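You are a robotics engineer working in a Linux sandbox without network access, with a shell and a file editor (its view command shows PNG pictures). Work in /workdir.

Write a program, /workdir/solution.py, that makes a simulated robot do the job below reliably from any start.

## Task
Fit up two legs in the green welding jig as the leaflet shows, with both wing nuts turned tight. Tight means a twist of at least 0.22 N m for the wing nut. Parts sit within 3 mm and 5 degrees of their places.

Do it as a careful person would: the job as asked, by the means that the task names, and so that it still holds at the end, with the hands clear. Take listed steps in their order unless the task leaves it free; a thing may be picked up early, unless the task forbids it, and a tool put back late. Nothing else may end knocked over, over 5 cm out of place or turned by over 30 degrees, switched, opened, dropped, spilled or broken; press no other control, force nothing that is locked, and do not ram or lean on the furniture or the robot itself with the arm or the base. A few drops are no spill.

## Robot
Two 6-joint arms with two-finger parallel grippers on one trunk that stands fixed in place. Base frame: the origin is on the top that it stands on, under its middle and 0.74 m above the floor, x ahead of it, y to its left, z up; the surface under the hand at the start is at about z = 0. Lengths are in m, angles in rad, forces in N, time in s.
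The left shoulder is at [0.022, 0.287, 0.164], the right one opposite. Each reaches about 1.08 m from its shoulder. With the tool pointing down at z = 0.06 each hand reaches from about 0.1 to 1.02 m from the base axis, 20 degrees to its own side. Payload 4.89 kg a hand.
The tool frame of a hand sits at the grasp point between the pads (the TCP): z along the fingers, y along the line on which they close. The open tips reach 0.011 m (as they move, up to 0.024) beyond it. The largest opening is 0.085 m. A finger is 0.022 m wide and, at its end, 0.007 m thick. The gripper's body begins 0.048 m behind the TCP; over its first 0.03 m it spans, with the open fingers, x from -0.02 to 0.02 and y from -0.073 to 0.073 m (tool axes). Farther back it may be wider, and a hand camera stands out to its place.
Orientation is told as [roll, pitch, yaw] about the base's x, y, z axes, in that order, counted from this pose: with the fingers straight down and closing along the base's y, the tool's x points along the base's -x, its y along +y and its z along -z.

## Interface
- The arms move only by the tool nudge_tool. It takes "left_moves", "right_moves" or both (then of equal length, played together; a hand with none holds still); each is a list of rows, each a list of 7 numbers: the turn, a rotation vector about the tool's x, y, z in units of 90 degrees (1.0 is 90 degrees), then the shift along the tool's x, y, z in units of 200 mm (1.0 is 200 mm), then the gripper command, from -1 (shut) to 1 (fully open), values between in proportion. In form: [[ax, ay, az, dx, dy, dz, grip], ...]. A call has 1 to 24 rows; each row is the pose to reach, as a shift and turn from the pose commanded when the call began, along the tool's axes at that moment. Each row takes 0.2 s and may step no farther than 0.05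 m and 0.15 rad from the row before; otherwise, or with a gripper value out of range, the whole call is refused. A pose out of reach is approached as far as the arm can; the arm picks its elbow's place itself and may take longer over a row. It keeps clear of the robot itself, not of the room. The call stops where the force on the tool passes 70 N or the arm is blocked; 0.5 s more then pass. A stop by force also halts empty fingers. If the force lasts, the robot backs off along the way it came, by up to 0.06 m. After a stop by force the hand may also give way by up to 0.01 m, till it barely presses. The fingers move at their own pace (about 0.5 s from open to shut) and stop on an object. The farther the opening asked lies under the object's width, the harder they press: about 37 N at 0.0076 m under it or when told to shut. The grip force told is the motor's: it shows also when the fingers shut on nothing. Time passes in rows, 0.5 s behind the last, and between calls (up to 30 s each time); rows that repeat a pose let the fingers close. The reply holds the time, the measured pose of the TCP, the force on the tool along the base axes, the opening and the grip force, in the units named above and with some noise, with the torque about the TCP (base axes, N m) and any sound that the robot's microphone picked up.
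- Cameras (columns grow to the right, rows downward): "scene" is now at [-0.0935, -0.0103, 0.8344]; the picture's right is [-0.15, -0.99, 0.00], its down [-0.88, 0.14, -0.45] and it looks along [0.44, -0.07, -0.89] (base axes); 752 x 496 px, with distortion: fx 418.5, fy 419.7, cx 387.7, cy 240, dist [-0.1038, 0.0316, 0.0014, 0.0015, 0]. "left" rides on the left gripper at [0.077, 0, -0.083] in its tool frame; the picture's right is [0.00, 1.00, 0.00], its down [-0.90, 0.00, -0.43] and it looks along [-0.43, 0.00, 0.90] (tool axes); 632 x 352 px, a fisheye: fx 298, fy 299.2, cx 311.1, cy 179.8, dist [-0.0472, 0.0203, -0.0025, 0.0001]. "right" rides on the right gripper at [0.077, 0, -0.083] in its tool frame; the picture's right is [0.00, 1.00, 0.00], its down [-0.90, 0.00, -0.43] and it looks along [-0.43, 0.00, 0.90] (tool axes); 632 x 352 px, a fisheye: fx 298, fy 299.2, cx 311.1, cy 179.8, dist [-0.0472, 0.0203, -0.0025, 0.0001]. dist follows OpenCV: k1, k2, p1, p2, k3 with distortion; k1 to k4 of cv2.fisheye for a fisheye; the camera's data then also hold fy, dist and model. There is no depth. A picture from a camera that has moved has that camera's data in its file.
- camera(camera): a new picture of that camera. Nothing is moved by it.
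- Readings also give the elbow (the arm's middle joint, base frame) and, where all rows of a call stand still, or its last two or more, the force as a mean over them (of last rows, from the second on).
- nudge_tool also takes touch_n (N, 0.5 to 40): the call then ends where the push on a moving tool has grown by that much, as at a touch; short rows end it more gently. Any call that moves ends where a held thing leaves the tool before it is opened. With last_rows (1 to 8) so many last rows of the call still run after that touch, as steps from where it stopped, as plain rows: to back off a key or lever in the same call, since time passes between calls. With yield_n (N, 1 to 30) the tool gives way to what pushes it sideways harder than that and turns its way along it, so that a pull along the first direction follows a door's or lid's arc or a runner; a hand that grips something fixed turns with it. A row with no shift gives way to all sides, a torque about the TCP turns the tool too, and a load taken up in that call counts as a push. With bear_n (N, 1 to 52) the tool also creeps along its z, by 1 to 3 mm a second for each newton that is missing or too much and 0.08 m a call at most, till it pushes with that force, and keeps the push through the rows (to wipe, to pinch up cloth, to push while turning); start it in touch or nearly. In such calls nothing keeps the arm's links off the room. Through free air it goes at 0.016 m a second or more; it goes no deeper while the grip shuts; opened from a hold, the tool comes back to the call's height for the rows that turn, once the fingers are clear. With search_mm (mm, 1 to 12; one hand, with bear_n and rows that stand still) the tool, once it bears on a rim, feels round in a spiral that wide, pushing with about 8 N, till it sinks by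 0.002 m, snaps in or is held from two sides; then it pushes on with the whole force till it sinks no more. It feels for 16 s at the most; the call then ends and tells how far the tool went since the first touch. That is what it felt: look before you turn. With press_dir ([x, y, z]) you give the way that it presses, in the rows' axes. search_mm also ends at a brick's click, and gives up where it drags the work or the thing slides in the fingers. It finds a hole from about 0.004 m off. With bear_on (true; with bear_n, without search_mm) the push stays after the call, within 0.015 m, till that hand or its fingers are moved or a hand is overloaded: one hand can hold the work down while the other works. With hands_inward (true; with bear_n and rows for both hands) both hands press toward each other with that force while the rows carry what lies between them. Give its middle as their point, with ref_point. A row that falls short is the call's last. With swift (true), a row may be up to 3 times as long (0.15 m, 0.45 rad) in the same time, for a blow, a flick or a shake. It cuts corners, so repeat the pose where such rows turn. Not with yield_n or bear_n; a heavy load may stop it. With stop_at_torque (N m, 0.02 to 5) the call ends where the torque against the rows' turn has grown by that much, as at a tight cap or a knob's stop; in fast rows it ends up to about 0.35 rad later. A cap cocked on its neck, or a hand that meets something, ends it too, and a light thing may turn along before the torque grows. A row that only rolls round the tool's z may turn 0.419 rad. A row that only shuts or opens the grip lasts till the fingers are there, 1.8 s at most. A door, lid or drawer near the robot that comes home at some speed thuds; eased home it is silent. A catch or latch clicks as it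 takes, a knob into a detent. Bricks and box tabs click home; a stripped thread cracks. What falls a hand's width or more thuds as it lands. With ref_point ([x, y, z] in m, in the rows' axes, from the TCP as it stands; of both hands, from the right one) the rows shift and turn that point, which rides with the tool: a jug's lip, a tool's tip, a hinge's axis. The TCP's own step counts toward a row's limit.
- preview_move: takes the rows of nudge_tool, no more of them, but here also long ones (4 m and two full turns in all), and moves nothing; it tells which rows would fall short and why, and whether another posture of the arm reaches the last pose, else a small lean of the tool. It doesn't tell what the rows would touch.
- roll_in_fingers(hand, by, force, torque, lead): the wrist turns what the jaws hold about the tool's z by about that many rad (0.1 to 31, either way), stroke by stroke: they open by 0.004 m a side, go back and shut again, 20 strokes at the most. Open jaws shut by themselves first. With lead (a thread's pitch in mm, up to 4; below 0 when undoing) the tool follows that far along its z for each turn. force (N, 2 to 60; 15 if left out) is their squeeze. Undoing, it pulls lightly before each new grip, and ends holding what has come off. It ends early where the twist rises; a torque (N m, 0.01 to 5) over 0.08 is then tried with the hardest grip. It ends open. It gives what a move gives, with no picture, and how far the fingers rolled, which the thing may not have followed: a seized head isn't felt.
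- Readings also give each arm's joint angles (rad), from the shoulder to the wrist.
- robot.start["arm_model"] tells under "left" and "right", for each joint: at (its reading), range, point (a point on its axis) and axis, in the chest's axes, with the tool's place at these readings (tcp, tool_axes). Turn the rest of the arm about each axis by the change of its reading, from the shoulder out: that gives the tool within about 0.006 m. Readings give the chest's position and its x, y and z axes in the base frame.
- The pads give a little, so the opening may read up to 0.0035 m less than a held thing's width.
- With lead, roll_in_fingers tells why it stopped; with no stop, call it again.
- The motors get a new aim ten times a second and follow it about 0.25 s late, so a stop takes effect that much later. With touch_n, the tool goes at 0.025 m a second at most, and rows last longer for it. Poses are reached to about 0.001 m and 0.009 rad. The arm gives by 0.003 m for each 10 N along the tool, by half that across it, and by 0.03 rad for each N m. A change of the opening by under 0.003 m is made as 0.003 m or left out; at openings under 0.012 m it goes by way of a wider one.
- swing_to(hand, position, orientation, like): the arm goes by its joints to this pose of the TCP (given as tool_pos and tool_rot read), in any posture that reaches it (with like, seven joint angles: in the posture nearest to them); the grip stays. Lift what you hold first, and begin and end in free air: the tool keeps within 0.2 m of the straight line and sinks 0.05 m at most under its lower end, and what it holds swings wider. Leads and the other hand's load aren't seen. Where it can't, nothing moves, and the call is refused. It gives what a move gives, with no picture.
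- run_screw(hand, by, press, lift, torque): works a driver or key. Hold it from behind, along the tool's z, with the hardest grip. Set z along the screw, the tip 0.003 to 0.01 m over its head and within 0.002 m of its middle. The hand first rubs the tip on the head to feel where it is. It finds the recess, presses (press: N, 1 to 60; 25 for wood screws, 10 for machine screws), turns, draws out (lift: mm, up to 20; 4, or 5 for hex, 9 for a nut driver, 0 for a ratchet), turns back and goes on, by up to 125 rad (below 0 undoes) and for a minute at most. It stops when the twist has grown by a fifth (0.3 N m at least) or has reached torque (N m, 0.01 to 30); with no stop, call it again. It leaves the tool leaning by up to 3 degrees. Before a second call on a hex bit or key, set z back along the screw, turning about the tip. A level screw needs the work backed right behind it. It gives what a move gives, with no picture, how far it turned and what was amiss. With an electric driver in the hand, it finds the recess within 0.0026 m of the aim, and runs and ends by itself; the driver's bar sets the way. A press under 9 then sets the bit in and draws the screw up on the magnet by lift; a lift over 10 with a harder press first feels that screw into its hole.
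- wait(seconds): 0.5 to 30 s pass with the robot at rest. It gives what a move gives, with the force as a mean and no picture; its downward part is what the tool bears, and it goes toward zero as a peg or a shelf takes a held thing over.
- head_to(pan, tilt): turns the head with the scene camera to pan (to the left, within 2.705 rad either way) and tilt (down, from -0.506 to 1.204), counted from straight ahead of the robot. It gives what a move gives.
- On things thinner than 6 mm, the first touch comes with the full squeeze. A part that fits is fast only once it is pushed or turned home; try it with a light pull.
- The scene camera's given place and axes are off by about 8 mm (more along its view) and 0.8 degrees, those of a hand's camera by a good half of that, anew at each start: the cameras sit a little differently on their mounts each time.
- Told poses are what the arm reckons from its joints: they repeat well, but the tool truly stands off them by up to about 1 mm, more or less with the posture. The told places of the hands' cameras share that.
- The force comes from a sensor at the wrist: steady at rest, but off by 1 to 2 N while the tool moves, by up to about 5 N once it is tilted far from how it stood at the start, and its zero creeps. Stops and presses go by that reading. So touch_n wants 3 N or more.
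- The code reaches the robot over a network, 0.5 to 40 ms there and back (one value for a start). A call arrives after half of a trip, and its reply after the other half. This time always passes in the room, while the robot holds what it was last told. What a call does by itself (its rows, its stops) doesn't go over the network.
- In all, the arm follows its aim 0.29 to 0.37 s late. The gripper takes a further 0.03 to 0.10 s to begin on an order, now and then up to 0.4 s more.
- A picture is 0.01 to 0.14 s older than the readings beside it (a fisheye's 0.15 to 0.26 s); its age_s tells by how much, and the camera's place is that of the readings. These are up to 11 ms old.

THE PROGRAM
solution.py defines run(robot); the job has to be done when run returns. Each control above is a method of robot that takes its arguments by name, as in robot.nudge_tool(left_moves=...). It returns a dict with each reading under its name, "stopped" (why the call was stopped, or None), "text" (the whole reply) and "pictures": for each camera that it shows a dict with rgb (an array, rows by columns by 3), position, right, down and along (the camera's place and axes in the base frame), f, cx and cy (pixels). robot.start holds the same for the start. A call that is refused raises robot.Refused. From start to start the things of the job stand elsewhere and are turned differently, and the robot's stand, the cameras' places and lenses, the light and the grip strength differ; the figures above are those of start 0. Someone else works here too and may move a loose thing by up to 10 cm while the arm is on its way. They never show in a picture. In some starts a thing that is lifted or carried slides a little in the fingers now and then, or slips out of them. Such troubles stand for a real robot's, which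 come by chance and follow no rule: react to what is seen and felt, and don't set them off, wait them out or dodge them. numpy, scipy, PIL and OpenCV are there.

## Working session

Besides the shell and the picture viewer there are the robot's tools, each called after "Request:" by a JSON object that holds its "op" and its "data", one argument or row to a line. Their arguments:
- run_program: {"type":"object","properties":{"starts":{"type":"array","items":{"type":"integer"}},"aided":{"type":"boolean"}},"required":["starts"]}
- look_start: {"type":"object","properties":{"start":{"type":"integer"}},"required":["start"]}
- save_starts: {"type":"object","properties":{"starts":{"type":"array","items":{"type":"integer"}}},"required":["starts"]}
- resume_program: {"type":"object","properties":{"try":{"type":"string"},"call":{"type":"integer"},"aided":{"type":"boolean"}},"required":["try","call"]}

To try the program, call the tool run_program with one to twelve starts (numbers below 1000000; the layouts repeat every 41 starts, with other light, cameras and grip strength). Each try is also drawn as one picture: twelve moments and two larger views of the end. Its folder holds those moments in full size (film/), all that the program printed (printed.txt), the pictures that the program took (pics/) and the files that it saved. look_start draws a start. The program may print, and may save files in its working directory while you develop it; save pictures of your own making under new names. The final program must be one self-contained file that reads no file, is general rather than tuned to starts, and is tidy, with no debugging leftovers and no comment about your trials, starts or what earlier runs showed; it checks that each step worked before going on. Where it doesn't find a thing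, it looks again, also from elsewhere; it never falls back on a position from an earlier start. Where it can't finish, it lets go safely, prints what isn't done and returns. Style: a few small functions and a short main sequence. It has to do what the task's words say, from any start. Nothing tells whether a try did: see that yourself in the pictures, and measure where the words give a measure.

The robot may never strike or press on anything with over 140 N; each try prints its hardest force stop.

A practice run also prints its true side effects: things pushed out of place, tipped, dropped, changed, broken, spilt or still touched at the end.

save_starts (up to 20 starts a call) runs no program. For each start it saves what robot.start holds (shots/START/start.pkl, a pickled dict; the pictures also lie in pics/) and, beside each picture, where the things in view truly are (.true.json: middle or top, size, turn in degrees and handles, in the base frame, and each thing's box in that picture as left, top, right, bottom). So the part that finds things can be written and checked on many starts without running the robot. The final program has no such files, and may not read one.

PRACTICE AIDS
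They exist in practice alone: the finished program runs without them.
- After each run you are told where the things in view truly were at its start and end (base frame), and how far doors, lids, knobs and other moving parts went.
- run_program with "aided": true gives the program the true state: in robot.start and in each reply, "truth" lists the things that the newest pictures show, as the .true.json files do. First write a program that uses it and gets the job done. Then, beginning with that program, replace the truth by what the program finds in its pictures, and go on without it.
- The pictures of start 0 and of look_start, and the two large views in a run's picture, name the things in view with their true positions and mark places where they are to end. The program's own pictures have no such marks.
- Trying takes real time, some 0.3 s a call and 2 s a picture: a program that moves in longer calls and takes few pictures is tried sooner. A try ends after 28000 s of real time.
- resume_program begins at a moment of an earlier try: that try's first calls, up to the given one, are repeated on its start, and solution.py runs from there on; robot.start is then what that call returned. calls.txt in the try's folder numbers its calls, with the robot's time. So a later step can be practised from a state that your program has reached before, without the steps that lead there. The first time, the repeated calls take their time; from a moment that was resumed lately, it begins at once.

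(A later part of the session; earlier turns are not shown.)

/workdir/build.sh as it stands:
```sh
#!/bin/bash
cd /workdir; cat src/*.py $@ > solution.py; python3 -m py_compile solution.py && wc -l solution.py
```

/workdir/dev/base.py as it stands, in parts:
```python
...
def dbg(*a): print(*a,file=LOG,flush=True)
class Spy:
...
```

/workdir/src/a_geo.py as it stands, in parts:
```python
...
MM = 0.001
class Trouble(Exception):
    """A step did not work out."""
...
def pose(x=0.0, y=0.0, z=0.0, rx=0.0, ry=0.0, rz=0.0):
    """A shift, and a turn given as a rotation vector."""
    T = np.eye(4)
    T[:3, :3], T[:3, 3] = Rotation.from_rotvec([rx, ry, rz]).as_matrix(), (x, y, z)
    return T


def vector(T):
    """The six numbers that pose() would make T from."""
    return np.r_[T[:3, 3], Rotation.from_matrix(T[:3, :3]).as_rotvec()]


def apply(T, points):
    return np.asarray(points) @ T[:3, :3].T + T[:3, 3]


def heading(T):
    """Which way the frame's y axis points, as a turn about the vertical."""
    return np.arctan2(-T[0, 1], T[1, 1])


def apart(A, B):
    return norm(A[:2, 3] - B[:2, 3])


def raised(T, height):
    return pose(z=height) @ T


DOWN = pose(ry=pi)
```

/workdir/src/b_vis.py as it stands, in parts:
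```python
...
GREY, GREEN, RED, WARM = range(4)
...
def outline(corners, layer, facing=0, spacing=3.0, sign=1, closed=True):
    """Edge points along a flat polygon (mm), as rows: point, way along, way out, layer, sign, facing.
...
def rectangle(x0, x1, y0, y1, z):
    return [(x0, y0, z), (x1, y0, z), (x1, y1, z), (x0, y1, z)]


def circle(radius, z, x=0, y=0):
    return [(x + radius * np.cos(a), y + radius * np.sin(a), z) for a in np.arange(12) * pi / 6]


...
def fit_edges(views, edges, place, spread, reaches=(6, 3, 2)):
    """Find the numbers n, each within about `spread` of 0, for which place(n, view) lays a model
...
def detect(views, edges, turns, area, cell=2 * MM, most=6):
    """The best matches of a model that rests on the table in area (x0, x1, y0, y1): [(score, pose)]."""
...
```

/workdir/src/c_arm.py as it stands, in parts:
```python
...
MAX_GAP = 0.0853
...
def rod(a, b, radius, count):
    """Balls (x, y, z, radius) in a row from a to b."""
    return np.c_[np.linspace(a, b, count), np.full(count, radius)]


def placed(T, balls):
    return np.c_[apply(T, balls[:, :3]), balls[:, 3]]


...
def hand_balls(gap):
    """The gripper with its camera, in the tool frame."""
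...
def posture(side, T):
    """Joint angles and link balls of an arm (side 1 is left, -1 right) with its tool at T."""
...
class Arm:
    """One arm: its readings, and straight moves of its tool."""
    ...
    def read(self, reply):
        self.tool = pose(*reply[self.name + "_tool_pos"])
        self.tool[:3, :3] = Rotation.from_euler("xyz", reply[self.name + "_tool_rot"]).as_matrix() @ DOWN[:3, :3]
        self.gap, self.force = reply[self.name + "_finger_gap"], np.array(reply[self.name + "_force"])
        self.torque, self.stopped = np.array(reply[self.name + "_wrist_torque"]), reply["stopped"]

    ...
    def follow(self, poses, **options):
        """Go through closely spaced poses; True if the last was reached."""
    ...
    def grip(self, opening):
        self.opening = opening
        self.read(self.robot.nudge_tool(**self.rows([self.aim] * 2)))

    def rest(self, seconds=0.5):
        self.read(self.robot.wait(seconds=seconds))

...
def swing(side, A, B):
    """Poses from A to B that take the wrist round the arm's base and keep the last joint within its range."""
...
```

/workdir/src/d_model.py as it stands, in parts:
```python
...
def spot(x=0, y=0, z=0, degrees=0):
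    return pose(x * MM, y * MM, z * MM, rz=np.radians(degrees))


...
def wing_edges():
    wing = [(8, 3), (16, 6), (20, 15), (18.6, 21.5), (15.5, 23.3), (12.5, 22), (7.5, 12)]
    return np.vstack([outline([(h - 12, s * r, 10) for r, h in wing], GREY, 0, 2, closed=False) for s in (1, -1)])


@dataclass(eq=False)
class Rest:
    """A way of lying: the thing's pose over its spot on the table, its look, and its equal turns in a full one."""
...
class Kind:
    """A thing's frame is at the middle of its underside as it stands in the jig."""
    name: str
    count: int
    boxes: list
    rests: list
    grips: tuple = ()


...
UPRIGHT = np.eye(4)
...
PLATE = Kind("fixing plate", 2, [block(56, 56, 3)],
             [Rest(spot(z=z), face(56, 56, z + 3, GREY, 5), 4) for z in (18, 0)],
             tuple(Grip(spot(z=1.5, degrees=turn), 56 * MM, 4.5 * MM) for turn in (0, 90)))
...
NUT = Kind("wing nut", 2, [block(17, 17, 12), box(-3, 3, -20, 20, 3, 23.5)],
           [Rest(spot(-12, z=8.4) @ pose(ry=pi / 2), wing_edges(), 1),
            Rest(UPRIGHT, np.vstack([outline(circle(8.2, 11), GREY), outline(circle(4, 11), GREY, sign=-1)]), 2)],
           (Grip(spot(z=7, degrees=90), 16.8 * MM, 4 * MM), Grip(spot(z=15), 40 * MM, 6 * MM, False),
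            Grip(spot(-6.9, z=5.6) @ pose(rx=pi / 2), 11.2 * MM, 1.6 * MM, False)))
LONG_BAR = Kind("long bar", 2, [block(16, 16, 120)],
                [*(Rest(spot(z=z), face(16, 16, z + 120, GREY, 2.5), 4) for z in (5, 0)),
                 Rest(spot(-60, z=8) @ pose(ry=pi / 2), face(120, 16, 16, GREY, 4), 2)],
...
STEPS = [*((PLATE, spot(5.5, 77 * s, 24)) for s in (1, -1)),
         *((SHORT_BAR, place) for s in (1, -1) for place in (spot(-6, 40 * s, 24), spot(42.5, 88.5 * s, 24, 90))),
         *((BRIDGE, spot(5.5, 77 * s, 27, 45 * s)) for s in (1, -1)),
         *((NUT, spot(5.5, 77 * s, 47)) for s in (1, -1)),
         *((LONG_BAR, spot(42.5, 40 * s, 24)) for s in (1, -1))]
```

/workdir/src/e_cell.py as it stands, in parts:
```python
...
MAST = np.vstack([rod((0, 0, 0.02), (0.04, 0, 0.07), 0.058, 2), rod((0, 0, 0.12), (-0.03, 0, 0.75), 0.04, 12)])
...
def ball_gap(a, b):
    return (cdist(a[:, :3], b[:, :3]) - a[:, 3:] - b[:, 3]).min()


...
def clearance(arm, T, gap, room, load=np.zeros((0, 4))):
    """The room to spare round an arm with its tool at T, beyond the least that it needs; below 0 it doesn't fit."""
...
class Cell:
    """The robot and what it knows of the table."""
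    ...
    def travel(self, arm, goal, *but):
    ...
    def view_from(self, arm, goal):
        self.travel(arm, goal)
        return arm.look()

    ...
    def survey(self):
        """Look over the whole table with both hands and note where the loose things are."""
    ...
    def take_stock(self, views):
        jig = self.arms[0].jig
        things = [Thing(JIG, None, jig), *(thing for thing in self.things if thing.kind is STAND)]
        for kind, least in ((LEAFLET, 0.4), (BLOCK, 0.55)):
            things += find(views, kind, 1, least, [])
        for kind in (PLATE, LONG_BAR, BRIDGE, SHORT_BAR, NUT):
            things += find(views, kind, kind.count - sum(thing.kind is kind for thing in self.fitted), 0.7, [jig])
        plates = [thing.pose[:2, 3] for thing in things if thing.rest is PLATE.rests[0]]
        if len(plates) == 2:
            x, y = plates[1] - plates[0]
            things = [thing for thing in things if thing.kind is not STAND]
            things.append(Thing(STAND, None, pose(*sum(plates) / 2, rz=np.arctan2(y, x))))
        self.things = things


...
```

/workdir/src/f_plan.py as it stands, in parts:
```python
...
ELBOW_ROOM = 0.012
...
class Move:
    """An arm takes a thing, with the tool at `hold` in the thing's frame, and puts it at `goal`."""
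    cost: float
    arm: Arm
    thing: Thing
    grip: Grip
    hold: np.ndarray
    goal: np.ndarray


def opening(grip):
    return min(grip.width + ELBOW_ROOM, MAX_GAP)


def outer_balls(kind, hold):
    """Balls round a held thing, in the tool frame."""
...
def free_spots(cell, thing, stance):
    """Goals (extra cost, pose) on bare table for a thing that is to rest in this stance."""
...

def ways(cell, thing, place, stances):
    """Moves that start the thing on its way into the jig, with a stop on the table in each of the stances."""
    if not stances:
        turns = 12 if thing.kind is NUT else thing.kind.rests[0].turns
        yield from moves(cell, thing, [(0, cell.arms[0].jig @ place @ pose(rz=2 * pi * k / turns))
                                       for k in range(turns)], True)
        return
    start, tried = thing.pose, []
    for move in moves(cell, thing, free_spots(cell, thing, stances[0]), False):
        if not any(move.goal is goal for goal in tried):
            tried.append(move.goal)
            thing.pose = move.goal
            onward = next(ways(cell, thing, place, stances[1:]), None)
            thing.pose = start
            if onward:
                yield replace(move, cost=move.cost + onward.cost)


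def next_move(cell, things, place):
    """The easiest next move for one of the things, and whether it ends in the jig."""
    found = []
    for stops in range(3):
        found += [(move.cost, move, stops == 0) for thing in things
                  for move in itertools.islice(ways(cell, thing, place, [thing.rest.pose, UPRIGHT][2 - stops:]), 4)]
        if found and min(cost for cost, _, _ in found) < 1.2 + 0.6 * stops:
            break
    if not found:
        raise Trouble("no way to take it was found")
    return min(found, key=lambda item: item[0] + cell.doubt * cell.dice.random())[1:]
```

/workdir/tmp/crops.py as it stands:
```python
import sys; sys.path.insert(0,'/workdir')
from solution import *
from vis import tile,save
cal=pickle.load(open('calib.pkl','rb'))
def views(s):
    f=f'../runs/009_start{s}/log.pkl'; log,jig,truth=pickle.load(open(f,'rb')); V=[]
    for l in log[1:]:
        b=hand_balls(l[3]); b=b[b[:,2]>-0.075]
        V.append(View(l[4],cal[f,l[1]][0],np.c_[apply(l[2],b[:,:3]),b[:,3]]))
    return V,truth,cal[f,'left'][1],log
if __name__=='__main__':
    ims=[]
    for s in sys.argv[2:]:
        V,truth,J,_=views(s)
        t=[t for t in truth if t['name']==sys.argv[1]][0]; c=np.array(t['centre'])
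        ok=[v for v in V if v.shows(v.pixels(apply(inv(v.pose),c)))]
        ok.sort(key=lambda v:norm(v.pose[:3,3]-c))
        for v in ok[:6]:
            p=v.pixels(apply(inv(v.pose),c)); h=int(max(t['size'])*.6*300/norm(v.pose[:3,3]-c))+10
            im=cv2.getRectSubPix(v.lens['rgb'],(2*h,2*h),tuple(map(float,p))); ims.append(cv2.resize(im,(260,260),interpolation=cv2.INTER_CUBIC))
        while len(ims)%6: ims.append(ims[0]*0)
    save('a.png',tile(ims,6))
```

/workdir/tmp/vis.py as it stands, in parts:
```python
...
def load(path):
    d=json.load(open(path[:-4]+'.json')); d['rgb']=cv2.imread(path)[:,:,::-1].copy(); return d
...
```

```bash
cd /workdir && python3 - <<'E'
s=open('src/d_model.py').read()
s=s.replace("for z in (18, 0)]","for z in (0, 18)]").replace("for z in (5, 0))","for z in (0, 5))")
s=s.replace('''           [Rest(spot(-12, z=8.4) @ pose(ry=pi / 2), wing_edges(), 1),
            Rest(UPRIGHT, np.vstack([outline(circle(8.2, 11), GREY), outline(circle(4, 11), GREY, sign=-1)]), 2)],
''','''           [Rest(UPRIGHT, nut_top_edges(), 2), Rest(spot(-12, z=8.4) @ pose(ry=pi / 2), wing_edges(), 1)],
''')
s=s.replace('''@dataclass(eq=False)
class Rest:''','''def nut_top_edges():
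    return np.vstack([outline(circle(8, 11), GREY), outline(circle(4.2, 11), GREY, sign=-1),
                      *(outline(rectangle(-2, 2, 10 * s, 20 * s, 18), GREY, spacing=2) for s in (1, -1))])


@dataclass(eq=False)
class Rest:''')
s=s.replace('''"""A thing's frame is at the middle of its underside as it stands in the jig."""''','''"""A thing's frame is at the middle of its underside as it stands in the jig, and so is its first rest."""''')
open('src/d_model.py','w').write(s)
s=open('src/e_cell.py').read()
s=s.replace("PLATE.rests[0]]","PLATE.rests[1]]")
open('src/e_cell.py','w').write(s)
s=open('src/f_plan.py').read()
s=s.replace('''    goal: np.ndarray
''','''    goal: np.ndarray
    rest: Rest = None
''')
s=s.replace("free_spots(cell, thing, stances[0])","free_spots(cell, thing, rests[0].pose)").replace("stances[1:]","rests[1:]").replace("not stances","not rests").replace("place, stances","place, rests").replace("in each of the stances","in each of these rests")
s=s.replace("cost=move.cost + onward.cost)","cost=move.cost + onward.cost, rest=rests[0])")
a=s.index('def next_move')
s=s[:a]+'''def next_move(cell, things, place):
    """The easiest next move for one of the things; it has a rest if it ends on the table."""
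    found = []
    for stops in range(3):
        for thing in things:
            if stops < 2 or thing.rest.pose[2, 2] < 0.5:
                found += itertools.islice(ways(cell, thing, place, [thing.rest, thing.kind.rests[0]][2 - stops:]), 4)
        if found and min(move.cost for move in found) < 1.2 + 0.6 * stops:
            break
    if not found:
        raise Trouble("no way to take it was found")
    return min(found, key=lambda move: move.cost + cell.doubt * cell.dice.random())
'''
open('src/f_plan.py','w').write(s)
E
cat > src/g_act.py <<'E'


# ---------------------------------------------------------------- handling the parts

def vantage(cell, arm, point, near):
    """A pose from which the hand's camera sees the point well, turned much like `near`."""
    room, poses = cell.room(), []
    for lean, way, turn in itertools.product((0, 0.3, 0.55), *[np.arange(8) * pi / 4] * 2):
        T = pose(*point, lean * np.cos(way), lean * np.sin(way)) @ pose(rz=heading(near) + turn) @ DOWN
        poses.append((lean + 0.05 * norm(vector(inv(near) @ T)[3:]), T @ pose(-0.04, 0, -0.11)))
    for _, T in sorted(poses, key=lambda item: item[0]):
        if clearance(arm, T, arm.opening, room) > 0.012:
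            return T
    raise Trouble("it cannot be looked at")


def measure(thing, views):
    """Find the thing again close to where it was."""
    edges, was = thing.rest.edges, thing.pose @ inv(thing.rest.pose)
    x, y = was[:2, 3]
    found = detect(views, edges, heading(was) + np.arange(-0.4, 0.41, 0.04), (x - .02, x + .02, y - .02, y + .02), MM)
    if not found:
        raise Trouble("it is not where it was")
    score, T = found[0]
    n, support = fit_edges(views, edges, lambda n, v: inv(v.pose) @ T @ pose(*n[:3], rz=n[3]),
                           np.array([0.002, 0.002, 0.0002, 0.05]), (4, 2))
    thing.pose = T @ pose(n[0], n[1], rz=n[3]) @ thing.rest.pose
    dbg('MEASURE', thing.kind.name, round(score, 2), round(support, 2), n * 1000, vector(inv(was) @ thing.pose @ inv(thing.rest.pose)) * 1000)
    if support < 0.5 or apart(T, was) > 0.008:
        raise Trouble("it is not where it was")


def take(cell, move):
    """Look at the thing, grasp it and lift it."""
    arm, thing = move.arm, move.thing
    arm.opening = opening(move.grip)
    top = apply(thing.pose @ inv(thing.rest.pose), thing.rest.edges[:, :3].mean(0))
    views = [cell.view_from(arm, vantage(cell, arm, top, thing.pose @ move.hold)),
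             cell.view_from(arm, raised(thing.pose @ move.hold, 0.07))]
    measure(thing, views)
    goal = thing.pose @ move.hold
    if not (arm.move(raised(goal, 0.03)) and arm.move(goal, step=0.004, touch_n=6)):
        raise Trouble("the fingers met something on the way down")
    arm.grip(0)
    if abs(arm.gap - move.grip.width) > 3 * MM:
        raise Trouble("the fingers did not close on it")
    x, _, z, _, lean, _ = vector(inv(goal) @ arm.tool)
    move.hold = move.hold @ pose(x, 0, z, ry=lean)
    arm.load = outer_balls(thing.kind, move.hold)
    HOOK('gripped', arm, move)
    if not arm.move(raised(arm.aim, 0.04), step=0.008):
        raise Trouble("it slipped from the fingers")


def let_go(arm, spread=5 * MM):
    arm.grip(min(arm.gap + spread, MAX_GAP))
    arm.load = np.zeros((0, 4))
    arm.move(raised(arm.aim, 0.05), step=0.01)


def set_down(cell, move):
    """Put the held thing on the table."""
    arm, goal = move.arm, move.goal @ move.hold
    cell.travel(arm, raised(goal, 0.035), move.thing)
    HOOK('hover', arm, move)
    arm.move(raised(goal, 0.008), step=0.005, touch_n=5)
    arm.move(raised(goal, -0.003), step=0.0015, touch_n=3)
    dbg('SET', vector(inv(goal) @ arm.tool) * 1000)
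    if abs(arm.tool[2, 3] - goal[2, 3]) > 4 * MM:
        raise Trouble("it did not come to rest on the table")
    let_go(arm, ELBOW_ROOM)
    move.thing.pose, move.thing.rest = move.goal, move.rest


def lower_into(arm, goal):
    """Lower the held part till it bears; feel for the opening if it stops short of its seat."""
    if arm.move(raised(goal, 0.002), step=0.003, touch_n=10):
        arm.move(raised(goal, -0.003), step=0.0015, touch_n=4)
    dbg('LOWER', vector(inv(goal) @ arm.tool) * 1000, arm.force)
    for width in (3, 5):
        if arm.tool[2, 3] > goal[2, 3] + 1.3 * MM:
            arm.follow([arm.aim] * 2, bear_n=10, search_mm=width)
            dbg('SEARCH', vector(inv(goal) @ arm.tool) * 1000, arm.force)
    if abs(arm.tool[2, 3] - goal[2, 3]) > 1.5 * MM:
        raise Trouble("it did not go home")


def screw_down(arm, seat):
    """Turn the nut in the fingers clockwise, by half turns, until it is tight."""
    start = arm.aim
    for _ in range(24):
        near = arm.tool[2, 3] < seat[2, 3] + 1.6 * MM
        count = 48 if near else 12
        free = arm.follow([arm.aim @ pose(z=0.000625 * k / count, rz=pi * k / count) for k in range(1, count + 1)],
                          stop_at_torque=0.3)
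        dbg('TURN', free, (arm.tool[2, 3] - seat[2, 3]) * 1000, arm.torque, arm.force, arm.gap)
        if not free:
            arm.rest()
            return
        arm.grip(0.052)
        start = raised(start, -0.000625)
        arm.follow([start @ pose(rz=pi * k / 8) for k in range(7, -1, -1)])
        arm.grip(0)
    raise Trouble("the nut did not get tight")


def fit(cell, move):
    """Put the held part in its place in the jig."""
    arm, thing = move.arm, move.thing
    place = arm.jig @ inv(cell.arms[0].jig) @ move.goal
    seat = place @ move.hold
    cell.travel(arm, raised(seat, 0.067 - place[2, 3]), thing)
    HOOK('hover', arm, move)
    if thing.kind is NUT:
        lower_into(arm, raised(seat, 0.008))
        screw_down(arm, seat)
    else:
        lower_into(arm, seat)
    let_go(arm)
    HOOK('placed', arm, move)
    thing.pose = place
    cell.things.remove(thing)
    cell.fitted.append(thing)


def do_step(cell, kind, place):
    things = [thing for thing in cell.things if thing.kind is kind]
    if not things:
        raise Trouble("none was found")
    for _ in range(4):
        move = next_move(cell, things, place)
        dbg('MOVE', kind.name, move.arm.name, kind.grips.index(move.grip), round(move.cost, 2), vector(move.thing.pose)[:3], move.rest and vector(move.goal)[:3], (move.thing.pose @ move.hold)[:3, 2])
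        take(cell, move)
        if not move.rest:
            return fit(cell, move)
        set_down(cell, move)
        things = [move.thing]
    raise Trouble("it could not be brought to the jig")


def run(robot):
    robot = SPY(robot)
    cell = Cell(robot)
    cell.survey()
    for kind, place in STEPS:
        for attempt in range(3):
            try:
                do_step(cell, kind, place)
                break
            except Trouble as trouble:
                print(f"{kind.name}: {trouble}")
                dbg('TROUBLE', kind.name, trouble)
                for arm in cell.arms:
                    if arm.away:
                        let_go(arm, ELBOW_ROOM)
                cell.doubt += 0.1
                cell.survey()
        else:
            break
    for arm in cell.arms:
        cell.travel(arm, arm.park)
    FINISH(cell)
E
cat > dev/hook.py <<'E'
SHOTS=[]
def SPY(robot):
    global ROBOT
    ROBOT=Spy(robot)
    old=Arm.look
    def look(a):
        v=old(a); SHOTS.append(dict(tag='look',n=ROBOT.n,arm=a.name,tool=a.tool,gap=a.gap,pic=v.lens,truth=ROBOT.truth)); return v
    Arm.look=look
    return ROBOT
def HOOK(tag,arm,move):
    arm.look()
    SHOTS[-1].update(tag=tag,kind=move.thing.kind.name,hold=move.hold,goal=move.goal,grip=move.thing.kind.grips.index(move.grip),rest=bool(move.rest))
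    if ROBOT.truth and ROBOT.things(move.thing.kind.name):
        P=arm.tool@inv(move.hold) if tag!='placed' else arm.jig@inv(move.arm_jig0 if 0 else arm.jig)@move.goal
        c=apply(P,[0,0,{'fixing plate':1.5,'short bar':8,'clamp bridge':10,'wing nut':12,'long bar':60}[move.thing.kind.name]*MM])
        t=min(ROBOT.things(move.thing.kind.name),key=lambda t:norm(t['centre']-c))
        dbg('TRUTH',tag,((t['centre']-c)*1000).round(1),t['yaw'],t['tilt'],t['foot_top_z'])
def FINISH(cell):
    ROBOT.camera(camera='scene')
    pickle.dump((SHOTS,{a.name:(a.lens_error,a.jig) for a in cell.arms}),open('log.pkl','wb'))
    print('fitted',len(cell.fitted),'t',ROBOT.last['t'],'calls',ROBOT.n)
E
./build.sh dev/base.py dev/hook.py
```

```text
915 solution.py
```

Request:
{"op": "run_program", "data": {
  "starts": [8],
  "aided": true
}}

```text
start 8: the program ran to its end; ended at 509 s after 280 calls; force stops 0; side effects: none; picture: runs/010_start8/film.png
truly, at the start (base frame, m): fixing plate middle [0.392, 0.359, 0.02], turned -73.0 degrees; short bar middle [0.288, 0.385, 0.008], turned -106.0 degrees; short bar middle [0.369, 0.205, 0.008], turned -80.0 degrees; long bar middle [0.493, -0.202, 0.065], turned -98.0 degrees; clamp bridge middle [0.171, -0.251, 0.01], turned -71.0 degrees; fixing plate middle [0.419, 0.273, 0.02], turned -73.0 degrees; short bar middle [0.235, 0.245, 0.008], turned -81.0 degrees; short bar middle [0.17, 0.145, 0.008], turned -119.0 degrees; long bar middle [0.485, -0.261, 0.065], turned -98.0 degrees; clamp bridge middle [0.47, -0.032, 0.01], turned -139.0 degrees; wing nut middle [0.367, -0.284, 0.009], turned 67.0 degrees; wing nut middle [0.491, -0.38, 0.009], turned 158.0 degrees; leaflet middle [0.657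, 0.077, 0.133], turned -88.0 degrees; plate stand middle [0.406, 0.316, 0.012], turned -73.0 degrees; post block middle [0.489, -0.231, 0.014], turned -98.0 degrees
truly, at the end (base frame, m): fixing plate middle [0.344, 0.077, 0.026], turned -90.0 degrees; short bar middle [0.288, 0.385, 0.008], turned -106.0 degrees; short bar middle [0.369, 0.205, 0.008], turned -80.0 degrees; long bar middle [0.493, -0.202, 0.065], turned -98.0 degrees; clamp bridge middle [0.171, -0.251, 0.01], turned -71.0 degrees; fixing plate middle [0.344, -0.077, 0.026], turned 0.0 degrees; short bar middle [0.331, 0.041, 0.032], turned -90.0 degrees; short bar middle [0.17, 0.145, 0.008], turned -119.0 degrees; long bar middle [0.485, -0.261, 0.065], turned -98.0 degrees; clamp bridge middle [0.47, -0.032, 0.01], turned -139.0 degrees; wing nut middle [0.367, -0.284, 0.009], turned 67.0 degrees; wing nut middle [0.491, -0.38, 0.009], turned 158.0 degrees; plate stand middle [0.406, 0.316, 0.012], turned -73.0 degrees; post block middle [0.489, -0.231, 0.014], turned -98.0 degrees
short bar: the fingers met something on the way down
short bar: the fingers met something on the way down
short bar: the fingers met something on the way down
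fitted 3 t 509.3 calls 280
```

```bash
cd /workdir && grep -v '^#' runs/010_start8/dev.txt | cut -c1-170 | head -50; grep -n -B5 -m1 TROUBLE runs/010_start8/dev.txt | cut -c1-400
```

```text
CAL left 0.38028675 0.9079090421712646 [ -4.2274   6.3634   1.0137 -10.0019  -0.0809  -4.4851  12.1137  -6.0103  16.1287]
CAL right 0.47327816 0.9138635318599525 [ 5.2655 -0.0781  0.571  -3.6181  7.3028  2.4158 -0.5531  7.3335 18.8388]
FOUND post block 0 0.68 [ 0.4894 -0.2303  0.    ] 0.68
FOUND fixing plate 1 0.88 [0.3931 0.3588 0.018 ] 0.88
FOUND fixing plate 1 0.85 [0.4194 0.2726 0.018 ] 0.89
FOUND long bar 1 0.89 [ 0.4852 -0.2593  0.005 ] 0.96
FOUND long bar 1 0.87 [ 0.4933 -0.2     0.005 ] 0.75
FOUND clamp bridge 0 0.88 [ 0.4704 -0.031   0.    ] 0.77
FOUND clamp bridge 0 0.84 [ 0.1716 -0.2506  0.    ] 0.91
FOUND short bar 0 0.91 [0.1707 0.1447 0.    ] 1.0
FOUND short bar 0 0.89 [0.3697 0.2054 0.    ] 0.86
FOUND short bar 0 0.88 [0.2356 0.2455 0.    ] 0.92
FOUND short bar 0 0.86 [0.2887 0.3852 0.    ] 0.94
FOUND wing nut 1 0.9 [ 0.3567 -0.2783  0.0084] 0.81
FOUND wing nut 1 0.89 [ 0.4867 -0.3895  0.0084] 0.86
MOVE fixing plate left 1 0.41 [0.3931 0.3588 0.018 ] None [-0.  0. -1.]
MEASURE fixing plate 0.91 1.0 [-0.1374  0.1647 -0.0225  1.0864] [-0.1374  0.1647  0.      0.      0.      1.0864]
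TRUTH gripped [-0.2 -0.1  0.5] -73.0 1 [0.018, 0.022]
TRUTH hover [0.3 0.4 0.8] -90.0 1 [0.067, 0.071]
LOWER [ 0.2076  0.1083 -0.2     3.0052 -2.9948  3.4762] [-0.2 -0.1 -0.5]
TRUTH placed [0.4 0.2 0.5] -90.0 0 [0.024, 0.027]
MOVE fixing plate left 1 0.46 [0.4194 0.2726 0.018 ] None [-0.  0. -1.]
MEASURE fixing plate 0.84 0.91 [-0.054   0.0364 -0.0528  0.5375] [-0.054   0.0364  0.      0.      0.      0.5375]
TRUTH gripped [-0.5  0.4  0.5] -73.0 1 [0.018, 0.022]
TRUTH hover [0.5 0.9 0.5] 0.0 1 [0.067, 0.071]
LOWER [-0.0621  0.0716 -0.2001 -4.9982 -0.0011 -0.9173] [-0.7  0.  -0.2]
TRUTH placed [0.6 0.2 0.5] 0.0 0 [0.024, 0.027]
MOVE short bar left 0 0.21 [0.2356 0.2455 0.    ] None [ 0.  0. -1.]
MEASURE short bar 0.91 0.96 [-0.2672 -0.1529  0.0121 -9.1092] [-0.2672 -0.1529  0.      0.      0.     -9.1092]
TRUTH gripped [-0.4  0.2 -0. ] -80.0 90 [0.0, 0.016]
TRUTH hover [-0.3  0.1  0.2] -90.0 90 [0.068, 0.084]
LOWER [ 0.5602  0.1127 -4.5983 -0.001  -3.      0.6754] [-1.6 -0.3 -0.6]
SEARCH [ 0.7469  0.5124  0.0022  2.9918 18.001   0.6483] [-1.  -1.4  0. ]
TRUTH placed [-1.1  1.2 -0. ] -90.0 90 [0.024, 0.04]
MOVE short bar left 0 0.21 [0.2887 0.3852 0.    ] None [-0.  0. -1.]
MEASURE short bar 0.91 0.99 [ 0.2402 -0.0391  0.0027  0.4751] [ 0.2402 -0.0391  0.      0.      0.      0.4751]
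TROUBLE short bar the fingers met something on the way down
FOUND leaflet 0 0.41 [0.5636 0.0754 0.    ] 0.86
FOUND post block 0 0.68 [ 0.4894 -0.2303  0.    ] 0.76
FOUND long bar 1 0.9 [ 0.4932 -0.2     0.005 ] 0.95
FOUND long bar 1 0.89 [ 0.4853 -0.2595  0.005 ] 0.95
FOUND clamp bridge 0 0.88 [ 0.1716 -0.2507  0.    ] 1.0
FOUND clamp bridge 0 0.88 [ 0.4704 -0.0312  0.    ] 0.9
FOUND short bar 0 0.91 [0.1707 0.1447 0.    ] 1.0
FOUND short bar 0 0.91 [0.2887 0.3852 0.    ] 0.99
FOUND short bar 0 0.9 [0.3697 0.2053 0.    ] 0.94
FOUND wing nut 1 0.91 [ 0.3568 -0.2784  0.0084] 0.94
FOUND wing nut 1 0.88 [ 0.4866 -0.3896  0.0084] 0.87
MOVE short bar left 0 0.21 [0.2887 0.3852 0.    ] None [-0.  0. -1.]
MEASURE short bar 0.92 0.96 [ 0.5227  0.1045  0.0061 -5.5635] [ 0.5227  0.1045  0.      0.      0.     -5.5635]
166-#131 t227.4 wait l 0 {'seconds': 0.5} [0.2889, 0.3844, 0.0992] [0.002, 0.002, 2.854] F [0.3, -0.1, -0.2] T [0.02, 0.06, 0.01] gap 0.0286 0.1
167-#132 camera {'camera': 'left'}
168-MEASURE short bar 0.91 0.99 [ 0.2402 -0.0391  0.0027  0.4751] [ 0.2402 -0.0391  0.      0.      0.      0.4751]
169-#133 t228.5 nudge l 2  [0.2879, 0.3848, 0.059] [-0.005, -0.004, 2.864] F [-0.2, -0.3, -0.2] T [0.04, -0.04, 0.01] gap 0.0286 0.1
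170-#134 t230.0 nudge l 8 {'touch_n': 6} [0.289, 0.3848, 0.0478] [-0.007, -0.002, 2.863] F [-0.1, 0.0, -0.4] T [0.0, 0.0, 0.0] gap 0.0286 0.0 left hand out of reach, approached as far as the arm can: row 4 (row 4: the arm would meet the robot's body; short by 0.004 m and 0.0 rad)
171:TROUBLE short bar the fingers met something on the way down
```

```bash
cd /workdir && grep -B4 -A4 -m1 '^SEARCH' runs/010_start8/dev.txt | cut -c1-600; cat > dev/e4.py <<'E'
def run(robot):
    import re
    robot=SPY(robot); cell=Cell(robot); rng=np.random.default_rng(1); out=[]
    for a in cell.arms: cell.travel(a,a.park)
    for a in cell.arms:
      s=a.side
      for mode,home in (('base',pose(.42,.25*s,.3,rz=-.5*s)@DOWN),('mast',pose(.35,.05*s,.3,rz=-.8*s)@DOWN)):
        cell.travel(a,home); n=0
        while n<(260 if mode=='base' else 140):
            if mode=='base': c=np.array([.06,.42*s]); az=rng.uniform(-1.75,1.75)*s; r0,r1=.45,.07
            else: c=np.array([0,0]); az=rng.uniform(-1.4,1.4); r0,r1=.35,.03
            tilt=rng.choice([0,0,.26,.52,.78,.96])*rng.choice([1,-1]); yaw=rng.uniform(-pi,pi); z=rng.choice([.03,.03,.1,.16])
            gap=rng.choice([.03,.05,.085])
            P=[pose(*(c+r*np.array([np.cos(az),np.sin(az)])),z,rz=yaw)@pose(ry=tilt)@DOWN for r in np.linspace(r0,r1,14)]
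            if clearance(a,P[0],gap,cell.room())<.01: continue
            w=swing(s,a.aim,raised(P[0],.3-z)); w=[w[k] for k in np.linspace(0,len(w)-1,10).astype(int)]
            rows=w+P
            if max(norm(vector(inv(a.aim)@T)[3:]) for T in rows)>3.0: continue
            a.opening=gap
            try: t=robot.r.preview_move(**a.rows(rows))['text']
            except robot.Refused as e: t='REF '+str(e)
            out.append((s,mode,gap,rows,t)); n+=1
        a.opening=0
    pickle.dump(out,open('prev.pkl','wb'))
E
./build.sh dev/base.py dev/hook.py dev/e4.py
```

```text
#119 t204.2 nudge l 14 {'touch_n': 10} [0.3321, 0.0399, 0.0597] [0.0, -0.005, -0.002] F [-4.7, 1.1, 4.8] T [0.03, -0.25, 0.03] gap 0.016 43.6
#120 t205.2 nudge l 5 {'touch_n': 4} [0.3319, 0.0399, 0.0593] [0.0, 0.0, -0.002] F [-1.6, -0.3, -0.6] T [0.02, -0.06, -0.01] gap 0.016 43.9 stopped in row 3 (left hand): the force on the tool changed by as much as was asked; the commanded pose now lies on the row's line, as far along as the tool got
LOWER [ 0.5602  0.1127 -4.5983 -0.001  -3.      0.6754] [-1.6 -0.3 -0.6]
#121 t212.3 nudge l 2 {'bear_n': 10, 'search_mm': 3} [0.3317, 0.0403, 0.0547] [-0.003, 0.021, -0.002] F [-1.0, -1.4, 0.0] T [-0.02, -0.02, 0.01] gap 0.016 43.5 the left tool went since the first touch: [0.0, 0.0002, -0.0046] stopped in row 2 (left hand): it sank and bears again, or is held from two sides; the commanded pose is now the measured one
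SEARCH [ 0.7469  0.5124  0.0022  2.9918 18.001   0.6483] [-1.  -1.4  0. ]
#122 t213.6 nudge l 2  [0.3317, 0.0403, 0.0546] [-0.003, 0.021, -0.002] F [-0.3, -0.2, -0.2] T [0.03, -0.04, 0.0] gap 0.0211 0.0
#123 t215.3 nudge l 5  [0.3316, 0.0404, 0.1047] [-0.003, 0.021, -0.002] F [-0.1, -0.1, -0.6] T [0.01, 0.0, -0.01] gap 0.0211 0.0
#124 t216.3 wait l 0 {'seconds': 0.5} [0.3317, 0.0403, 0.1047] [-0.003, 0.021, -0.002] F [-0.4, 0.1, -0.8] T [-0.02, -0.06, -0.01] gap 0.0211 0.2
#125 camera {'camera': 'left'}
939 solution.py
```

Request:
{"op": "run_program", "data": {
  "starts": [8],
  "aided": true
}}

```text
start 8: the program ran to its end; ended at 64 s after 809 calls; force stops 0; side effects: none; picture: runs/011_start8/film.png
truly, at the start (base frame, m): fixing plate middle [0.392, 0.359, 0.02], turned -73.0 degrees; short bar middle [0.288, 0.385, 0.008], turned -106.0 degrees; short bar middle [0.369, 0.205, 0.008], turned -80.0 degrees; long bar middle [0.493, -0.202, 0.065], turned -98.0 degrees; clamp bridge middle [0.171, -0.251, 0.01], turned -71.0 degrees; fixing plate middle [0.419, 0.273, 0.02], turned -73.0 degrees; short bar middle [0.235, 0.245, 0.008], turned -81.0 degrees; short bar middle [0.17, 0.145, 0.008], turned -119.0 degrees; long bar middle [0.485, -0.261, 0.065], turned -98.0 degrees; clamp bridge middle [0.47, -0.032, 0.01], turned -139.0 degrees; wing nut middle [0.367, -0.284, 0.009], turned 67.0 degrees; wing nut middle [0.491, -0.38, 0.009], turned 158.0 degrees; leaflet middle [0.657, 0.077, 0.133], turned -88.0 degrees; plate stand middle [0.406, 0.316, 0.012], turned -73.0 degrees; post block middle [0.489, -0.231, 0.014], turned -98.0 degrees
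truly, at the end (base frame, m): fixing plate middle [0.392, 0.359, 0.02], turned -73.0 degrees; short bar middle [0.288, 0.385, 0.008], turned -106.0 degrees; short bar middle [0.369, 0.205, 0.008], turned -80.0 degrees; long bar middle [0.493, -0.202, 0.065], turned -98.0 degrees; clamp bridge middle [0.171, -0.251, 0.01], turned -71.0 degrees; fixing plate middle [0.419, 0.273, 0.02], turned -73.0 degrees; short bar middle [0.235, 0.245, 0.008], turned -81.0 degrees; short bar middle [0.17, 0.145, 0.008], turned -119.0 degrees; long bar middle [0.485, -0.261, 0.065], turned -98.0 degrees; clamp bridge middle [0.47, -0.032, 0.01], turned -139.0 degrees; wing nut middle [0.367, -0.284, 0.009], turned 67.0 degrees; wing nut middle [0.491, -0.38, 0.009], turned 158.0 degrees; post block middle [0.489, -0.231, 0.014], turned -98.0 degrees; leaflet middle [0.657, 0.077, 0.133], turned -88.0 degrees; plate stand middle [0.406, 0.316, 0.012], turned -73.0 degrees
```

```bash
cd /workdir/tmp; cat > pv.py <<'E'
from plan import *
import re,collections
D=pickle.load(open('../runs/011_start8/prev.pkl','rb'))
print(collections.Counter(re.sub(r'[-\d.]+','N',d[4])[:200] for d in D).most_common(12))
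print([d[4] for d in D[:6]])
E
python3 pv.py
```

```text
[("left hand would fall short: row N, N, N, N, N (row N: the arm would meet the robot's body; short by N m and N rad; no clear posture reaches the last pose from here)", 59), ("right hand would fall short: row N, N, N, N, N (row N: the arm would meet the robot's body; short by N m and N rad; no clear posture reaches the last pose from here)", 58), ("right hand would fall short: row N, N (row N: the arm would meet the robot's body; short by N m and N rad; no clear posture reaches the last pose from here)", 52), ("left hand would fall short: row N, N (row N: the arm would meet the robot's body; short by N m and N rad; no clear posture reaches the last pose from here)", 50), ("left hand would fall short: row N, N, N, N, N, N (row N: the arm would meet the robot's body; short by N m and N rad; no clear posture reaches the last pose from here)", 46), ("right hand would fall short: row N, N, N, N, N, N, N (row N: the arm would meet the robot's body; short by N m and N rad; no clear posture reaches the last pose from here)", 42), ("left hand would fall short: row N, N, N (row N: the arm would meet the robot's body; short by N m and N rad; no clear posture reaches the last pose from here)", 40), ("right hand would fall short: row N, N, N, N (row N: the arm would meet the robot's body; short by N m and N rad; no clear posture reaches the last pose from here)", 39), ("left hand would fall short: row N, N, N, N (row N: the arm would meet the robot's body; short by N m and N rad; no clear posture reaches the last pose from here)", 37), ("right hand would fall short: row N, N, N, N, N, N (row N: the arm would meet the robot's body; short by N m and N rad; no clear posture reaches the last pose from here)", 33), ("left hand would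 fall short: row N, N, N, N, N, N, N (row N: the arm would meet the robot's body; short by N m and N rad; no clear posture reaches the last pose from here)", 32), ("right hand would fall short: row N, N, N (row N: the arm would meet the robot's body; short by N m and N rad; no clear posture reaches the last pose from here)", 30)]
['left hand would fall short: row 20, 21, 22, 23, 24 (row 20: joint 6 at its end (1 is at the shoulder); short by 0.029 m and 0.0 rad; no clear posture reaches the last pose from here)', "left hand would fall short: row 12, 13, 14, 15, 16, 17, 18, 19, 20, 21, 22, 23, 24 (row 12: the arm would meet the robot's body; short by 0.02 m and 0.0 rad; no clear posture reaches the last pose from here)", "left hand would fall short: row 20, 21, 22, 23, 24 (row 20: the arm would meet the robot's body; short by 0.016 m and 0.0 rad; no clear posture reaches the last pose from here)", "left hand would fall short: row 17, 18, 19, 20, 21, 22, 23, 24 (row 17: the arm would meet the robot's body; short by 0.031 m and 0.0 rad; no clear posture reaches the last pose from here)", "left hand would fall short: row 21, 22, 23, 24 (row 21: the arm would meet the robot's body; short by 0.013 m and 0.0 rad; no clear posture reaches the last pose from here)", "left hand would fall short: row 19, 20, 21, 22, 23, 24 (row 19: the arm would meet the robot's body; short by 0.032 m and 0.0 rad; no clear posture reaches the last pose from here)"]
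```

```bash
cd /workdir/tmp; cat > pv.py <<'E'
from plan import *
import re,collections
D=pickle.load(open('../runs/011_start8/prev.pkl','rb'))
B=[]
cnt=collections.Counter()
for s,mode,gap,rows,t in D:
    m=re.search(r'\(row (\d+): (.*?); short by ([\d.]+) m and ([\d.]+) rad',t)
    if not m: cnt[t[:40]]+=1; continue
    k=int(m[1])-1; why=m[2]; short=float(m[3]); cnt[mode,why,k>10]+=1
    if k>10 and 'body' in why and float(m[4])<.02:
        d=rows[k-1][:3,3]-rows[k][:3,3]; T=pose(*d/norm(d)*short)@rows[k]
        B.append((s,mode,gap,T))
if __name__=='__main__':
  print(cnt)
  for mode in('base','mast'):
    R=[]
    for s,m,gap,T in B:
        if m!=mode: continue
        q,L=posture(s,T); H=placed(T,hand_balls(gap))
        R.append([q[2],ball_gap(H,L[:3]),ball_gap(H,L[3:5]),ball_gap(H,L[5:13]),ball_gap(H,L[13:19]),ball_gap(L[-2:],L[:3]),ball_gap(L[-2:],L[3:13]),ball_gap(L[19:21],L[:3]),ball_gap(H,MAST),ball_gap(L[5:],MAST)])
    R=np.array(R); print(mode,len(R)); print(np.percentile(R,[0,5,25,50,75,95,100],axis=0).round(3))
    M=R[:,[1,2,3,5,6,7,8,9]]; print(np.percentile(M.min(1),[0,5,25,50,75,95,100]).round(3),np.bincount(M.argmin(1)))
    for k in range(8):
        u=M.argmin(1)==k
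        if u.sum(): print(k,np.percentile(M[u,k],[0,10,50,90,100]).round(3))
E
python3 pv.py
```

```text
Counter({('base', "the arm would meet the robot's body", True): 466, ('mast', "the arm would meet the robot's body", True): 226, ('base', 'joint 6 at its end (1 is at the shoulder)', True): 26, ('base', 'joint 6 at its end (1 is at the shoulder)', False): 26, ('mast', 'the arm would meet the other arm', True): 16, 'every row is in reach': 13, ('mast', 'joint 6 at its end (1 is at the shoulder)', True): 11, ('mast', "the arm would meet the robot's body", False): 7, ('mast', 'joint 3 at its end (1 is at the shoulder)', False): 3, ('mast', 'the arm would meet the other arm', False): 3, ('base', 'joint 1 at its end (1 is at the shoulder)', True): 2, ('mast', 'joint 6 at its end (1 is at the shoulder)', False): 1})
base 466
[[ 2.319  0.001  0.     0.015  0.041  0.079  0.025  0.024  0.034 -0.044]
 [ 2.464  0.026  0.012  0.019  0.09   0.082  0.029  0.028  0.119  0.005]
 [ 2.555  0.057  0.021  0.03   0.14   0.086  0.033  0.033  0.22   0.124]
 [ 2.718  0.082  0.039  0.049  0.16   0.102  0.053  0.055  0.356  0.176]
 [ 2.773  0.115  0.093  0.097  0.163  0.155  0.11   0.116  0.466  0.19 ]
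 [ 2.785  0.179  0.15   0.143  0.168  0.186  0.138  0.146  0.539  0.279]
 [ 2.795  0.196  0.158  0.148  0.175  0.236  0.18   0.195  0.624  0.4  ]]
[-0.044  0.002  0.019  0.029  0.033  0.036  0.056] [ 37 202   0   0   7 186   0  34]
0 [0.001 0.008 0.026 0.035 0.056]
1 [0.    0.012 0.021 0.034 0.042]
4 [0.035 0.035 0.036 0.036 0.036]
5 [0.024 0.028 0.033 0.034 0.04 ]
7 [-0.044 -0.034 -0.007  0.018  0.041]
mast 226
[[ 1.717  0.148  0.092  0.09   0.066  0.078  0.024  0.024 -0.07  -0.082]
 [ 1.939  0.194  0.158  0.16   0.114  0.115  0.068  0.071 -0.06  -0.056]
 [ 2.176  0.244  0.223  0.227  0.152  0.201  0.151  0.161 -0.046 -0.028]
 [ 2.279  0.27   0.255  0.256  0.16   0.25   0.19   0.208 -0.038 -0.008]
 [ 2.421  0.297  0.287  0.284  0.164  0.285  0.215  0.242 -0.03   0.038]
 [ 2.677  0.337  0.33   0.319  0.172  0.364  0.258  0.317  0.009  0.126]
 [ 2.797  0.378  0.372  0.36   0.178  0.433  0.28   0.382  0.108  0.191]]
[-0.082 -0.062 -0.048 -0.04  -0.033 -0.008  0.033] [  0   0   0   0   0   6 180  40]
5 [0.024 0.028 0.032 0.033 0.033]
6 [-0.07  -0.058 -0.04  -0.026  0.011]
7 [-0.082 -0.063 -0.044 -0.033 -0.031]
```

```bash
cd /workdir/tmp; cat > pv2.py <<'E'
from pv import *
S=[]
for s,m,gap,T in B:
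    q,L=posture(s,T); H=placed(T,hand_balls(gap)); L=L.copy(); 
    if q[2]>2.755: continue
    S.append((s,m,gap,T,q,L,H))
def gaps(p,it):
    s,m,gap,T,q,L,H=it
    base=L[2,:3]; u=(L[4,:3]-base)/.15
    col=np.r_[rod(base-(0,0,.14),base-(0,0,.07),p[0],2),rod(base-(0,0,p[2]),base+(0,0,p[3]),p[1],2)]
    sh=rod(base+u*.07,base+u*p[4],p[5],4)
    up=L[5:13].copy(); up[:,3]=p[6]
    mast=np.r_[rod((0,0,0),(0,0,p[7]),p[8],3),[[p[9],0,p[10],p[11]]],rod((p[12],0,.1),(p[13],0,.75),p[14],25)]
    A=np.r_[H,L[-2:]]
    return [ball_gap(A,col),ball_gap(A,sh),ball_gap(A,up),ball_gap(H,mast[:4]),ball_gap(np.r_[H,L[5:]],mast[4:])]
p0=np.array([.08,.08,.01,.01,.17,.08,.06,.04,.04,.02,.07,.02,-.02,-.1,.02])
f=lambda p: np.r_[[min(gaps(p,it)) for it in S],(p-p0)*.1]
r=least_squares(f,p0,loss='soft_l1',f_scale=.005,max_nfev=25); print(r.x.round(3))
G=np.array([gaps(r.x,it) for it in S])
for k in range(5):
    u=G.argmin(1)==k
    if u.sum(): print(k,u.sum(),np.percentile(G[u,k],[0,5,25,50,75,95,100]).round(3))
E
time python3 pv2.py
```

```text
[ 0.092  0.095  0.014  0.085  0.144  0.083  0.06   0.036  0.041 -0.02   0.087  0.039 -0.006 -0.152  0.017]
0 50 [-0.023 -0.02  -0.006  0.001  0.004  0.013  0.031]
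1 199 [-0.02  -0.011 -0.006 -0.001  0.008  0.017  0.04 ]
3 113 [-0.024 -0.015 -0.003  0.     0.003  0.021  0.032]
4 110 [-0.022 -0.008 -0.003  0.     0.003  0.01   0.039]
real	0m27.419s
user	0m24.513s
sys	0m0.134s
```

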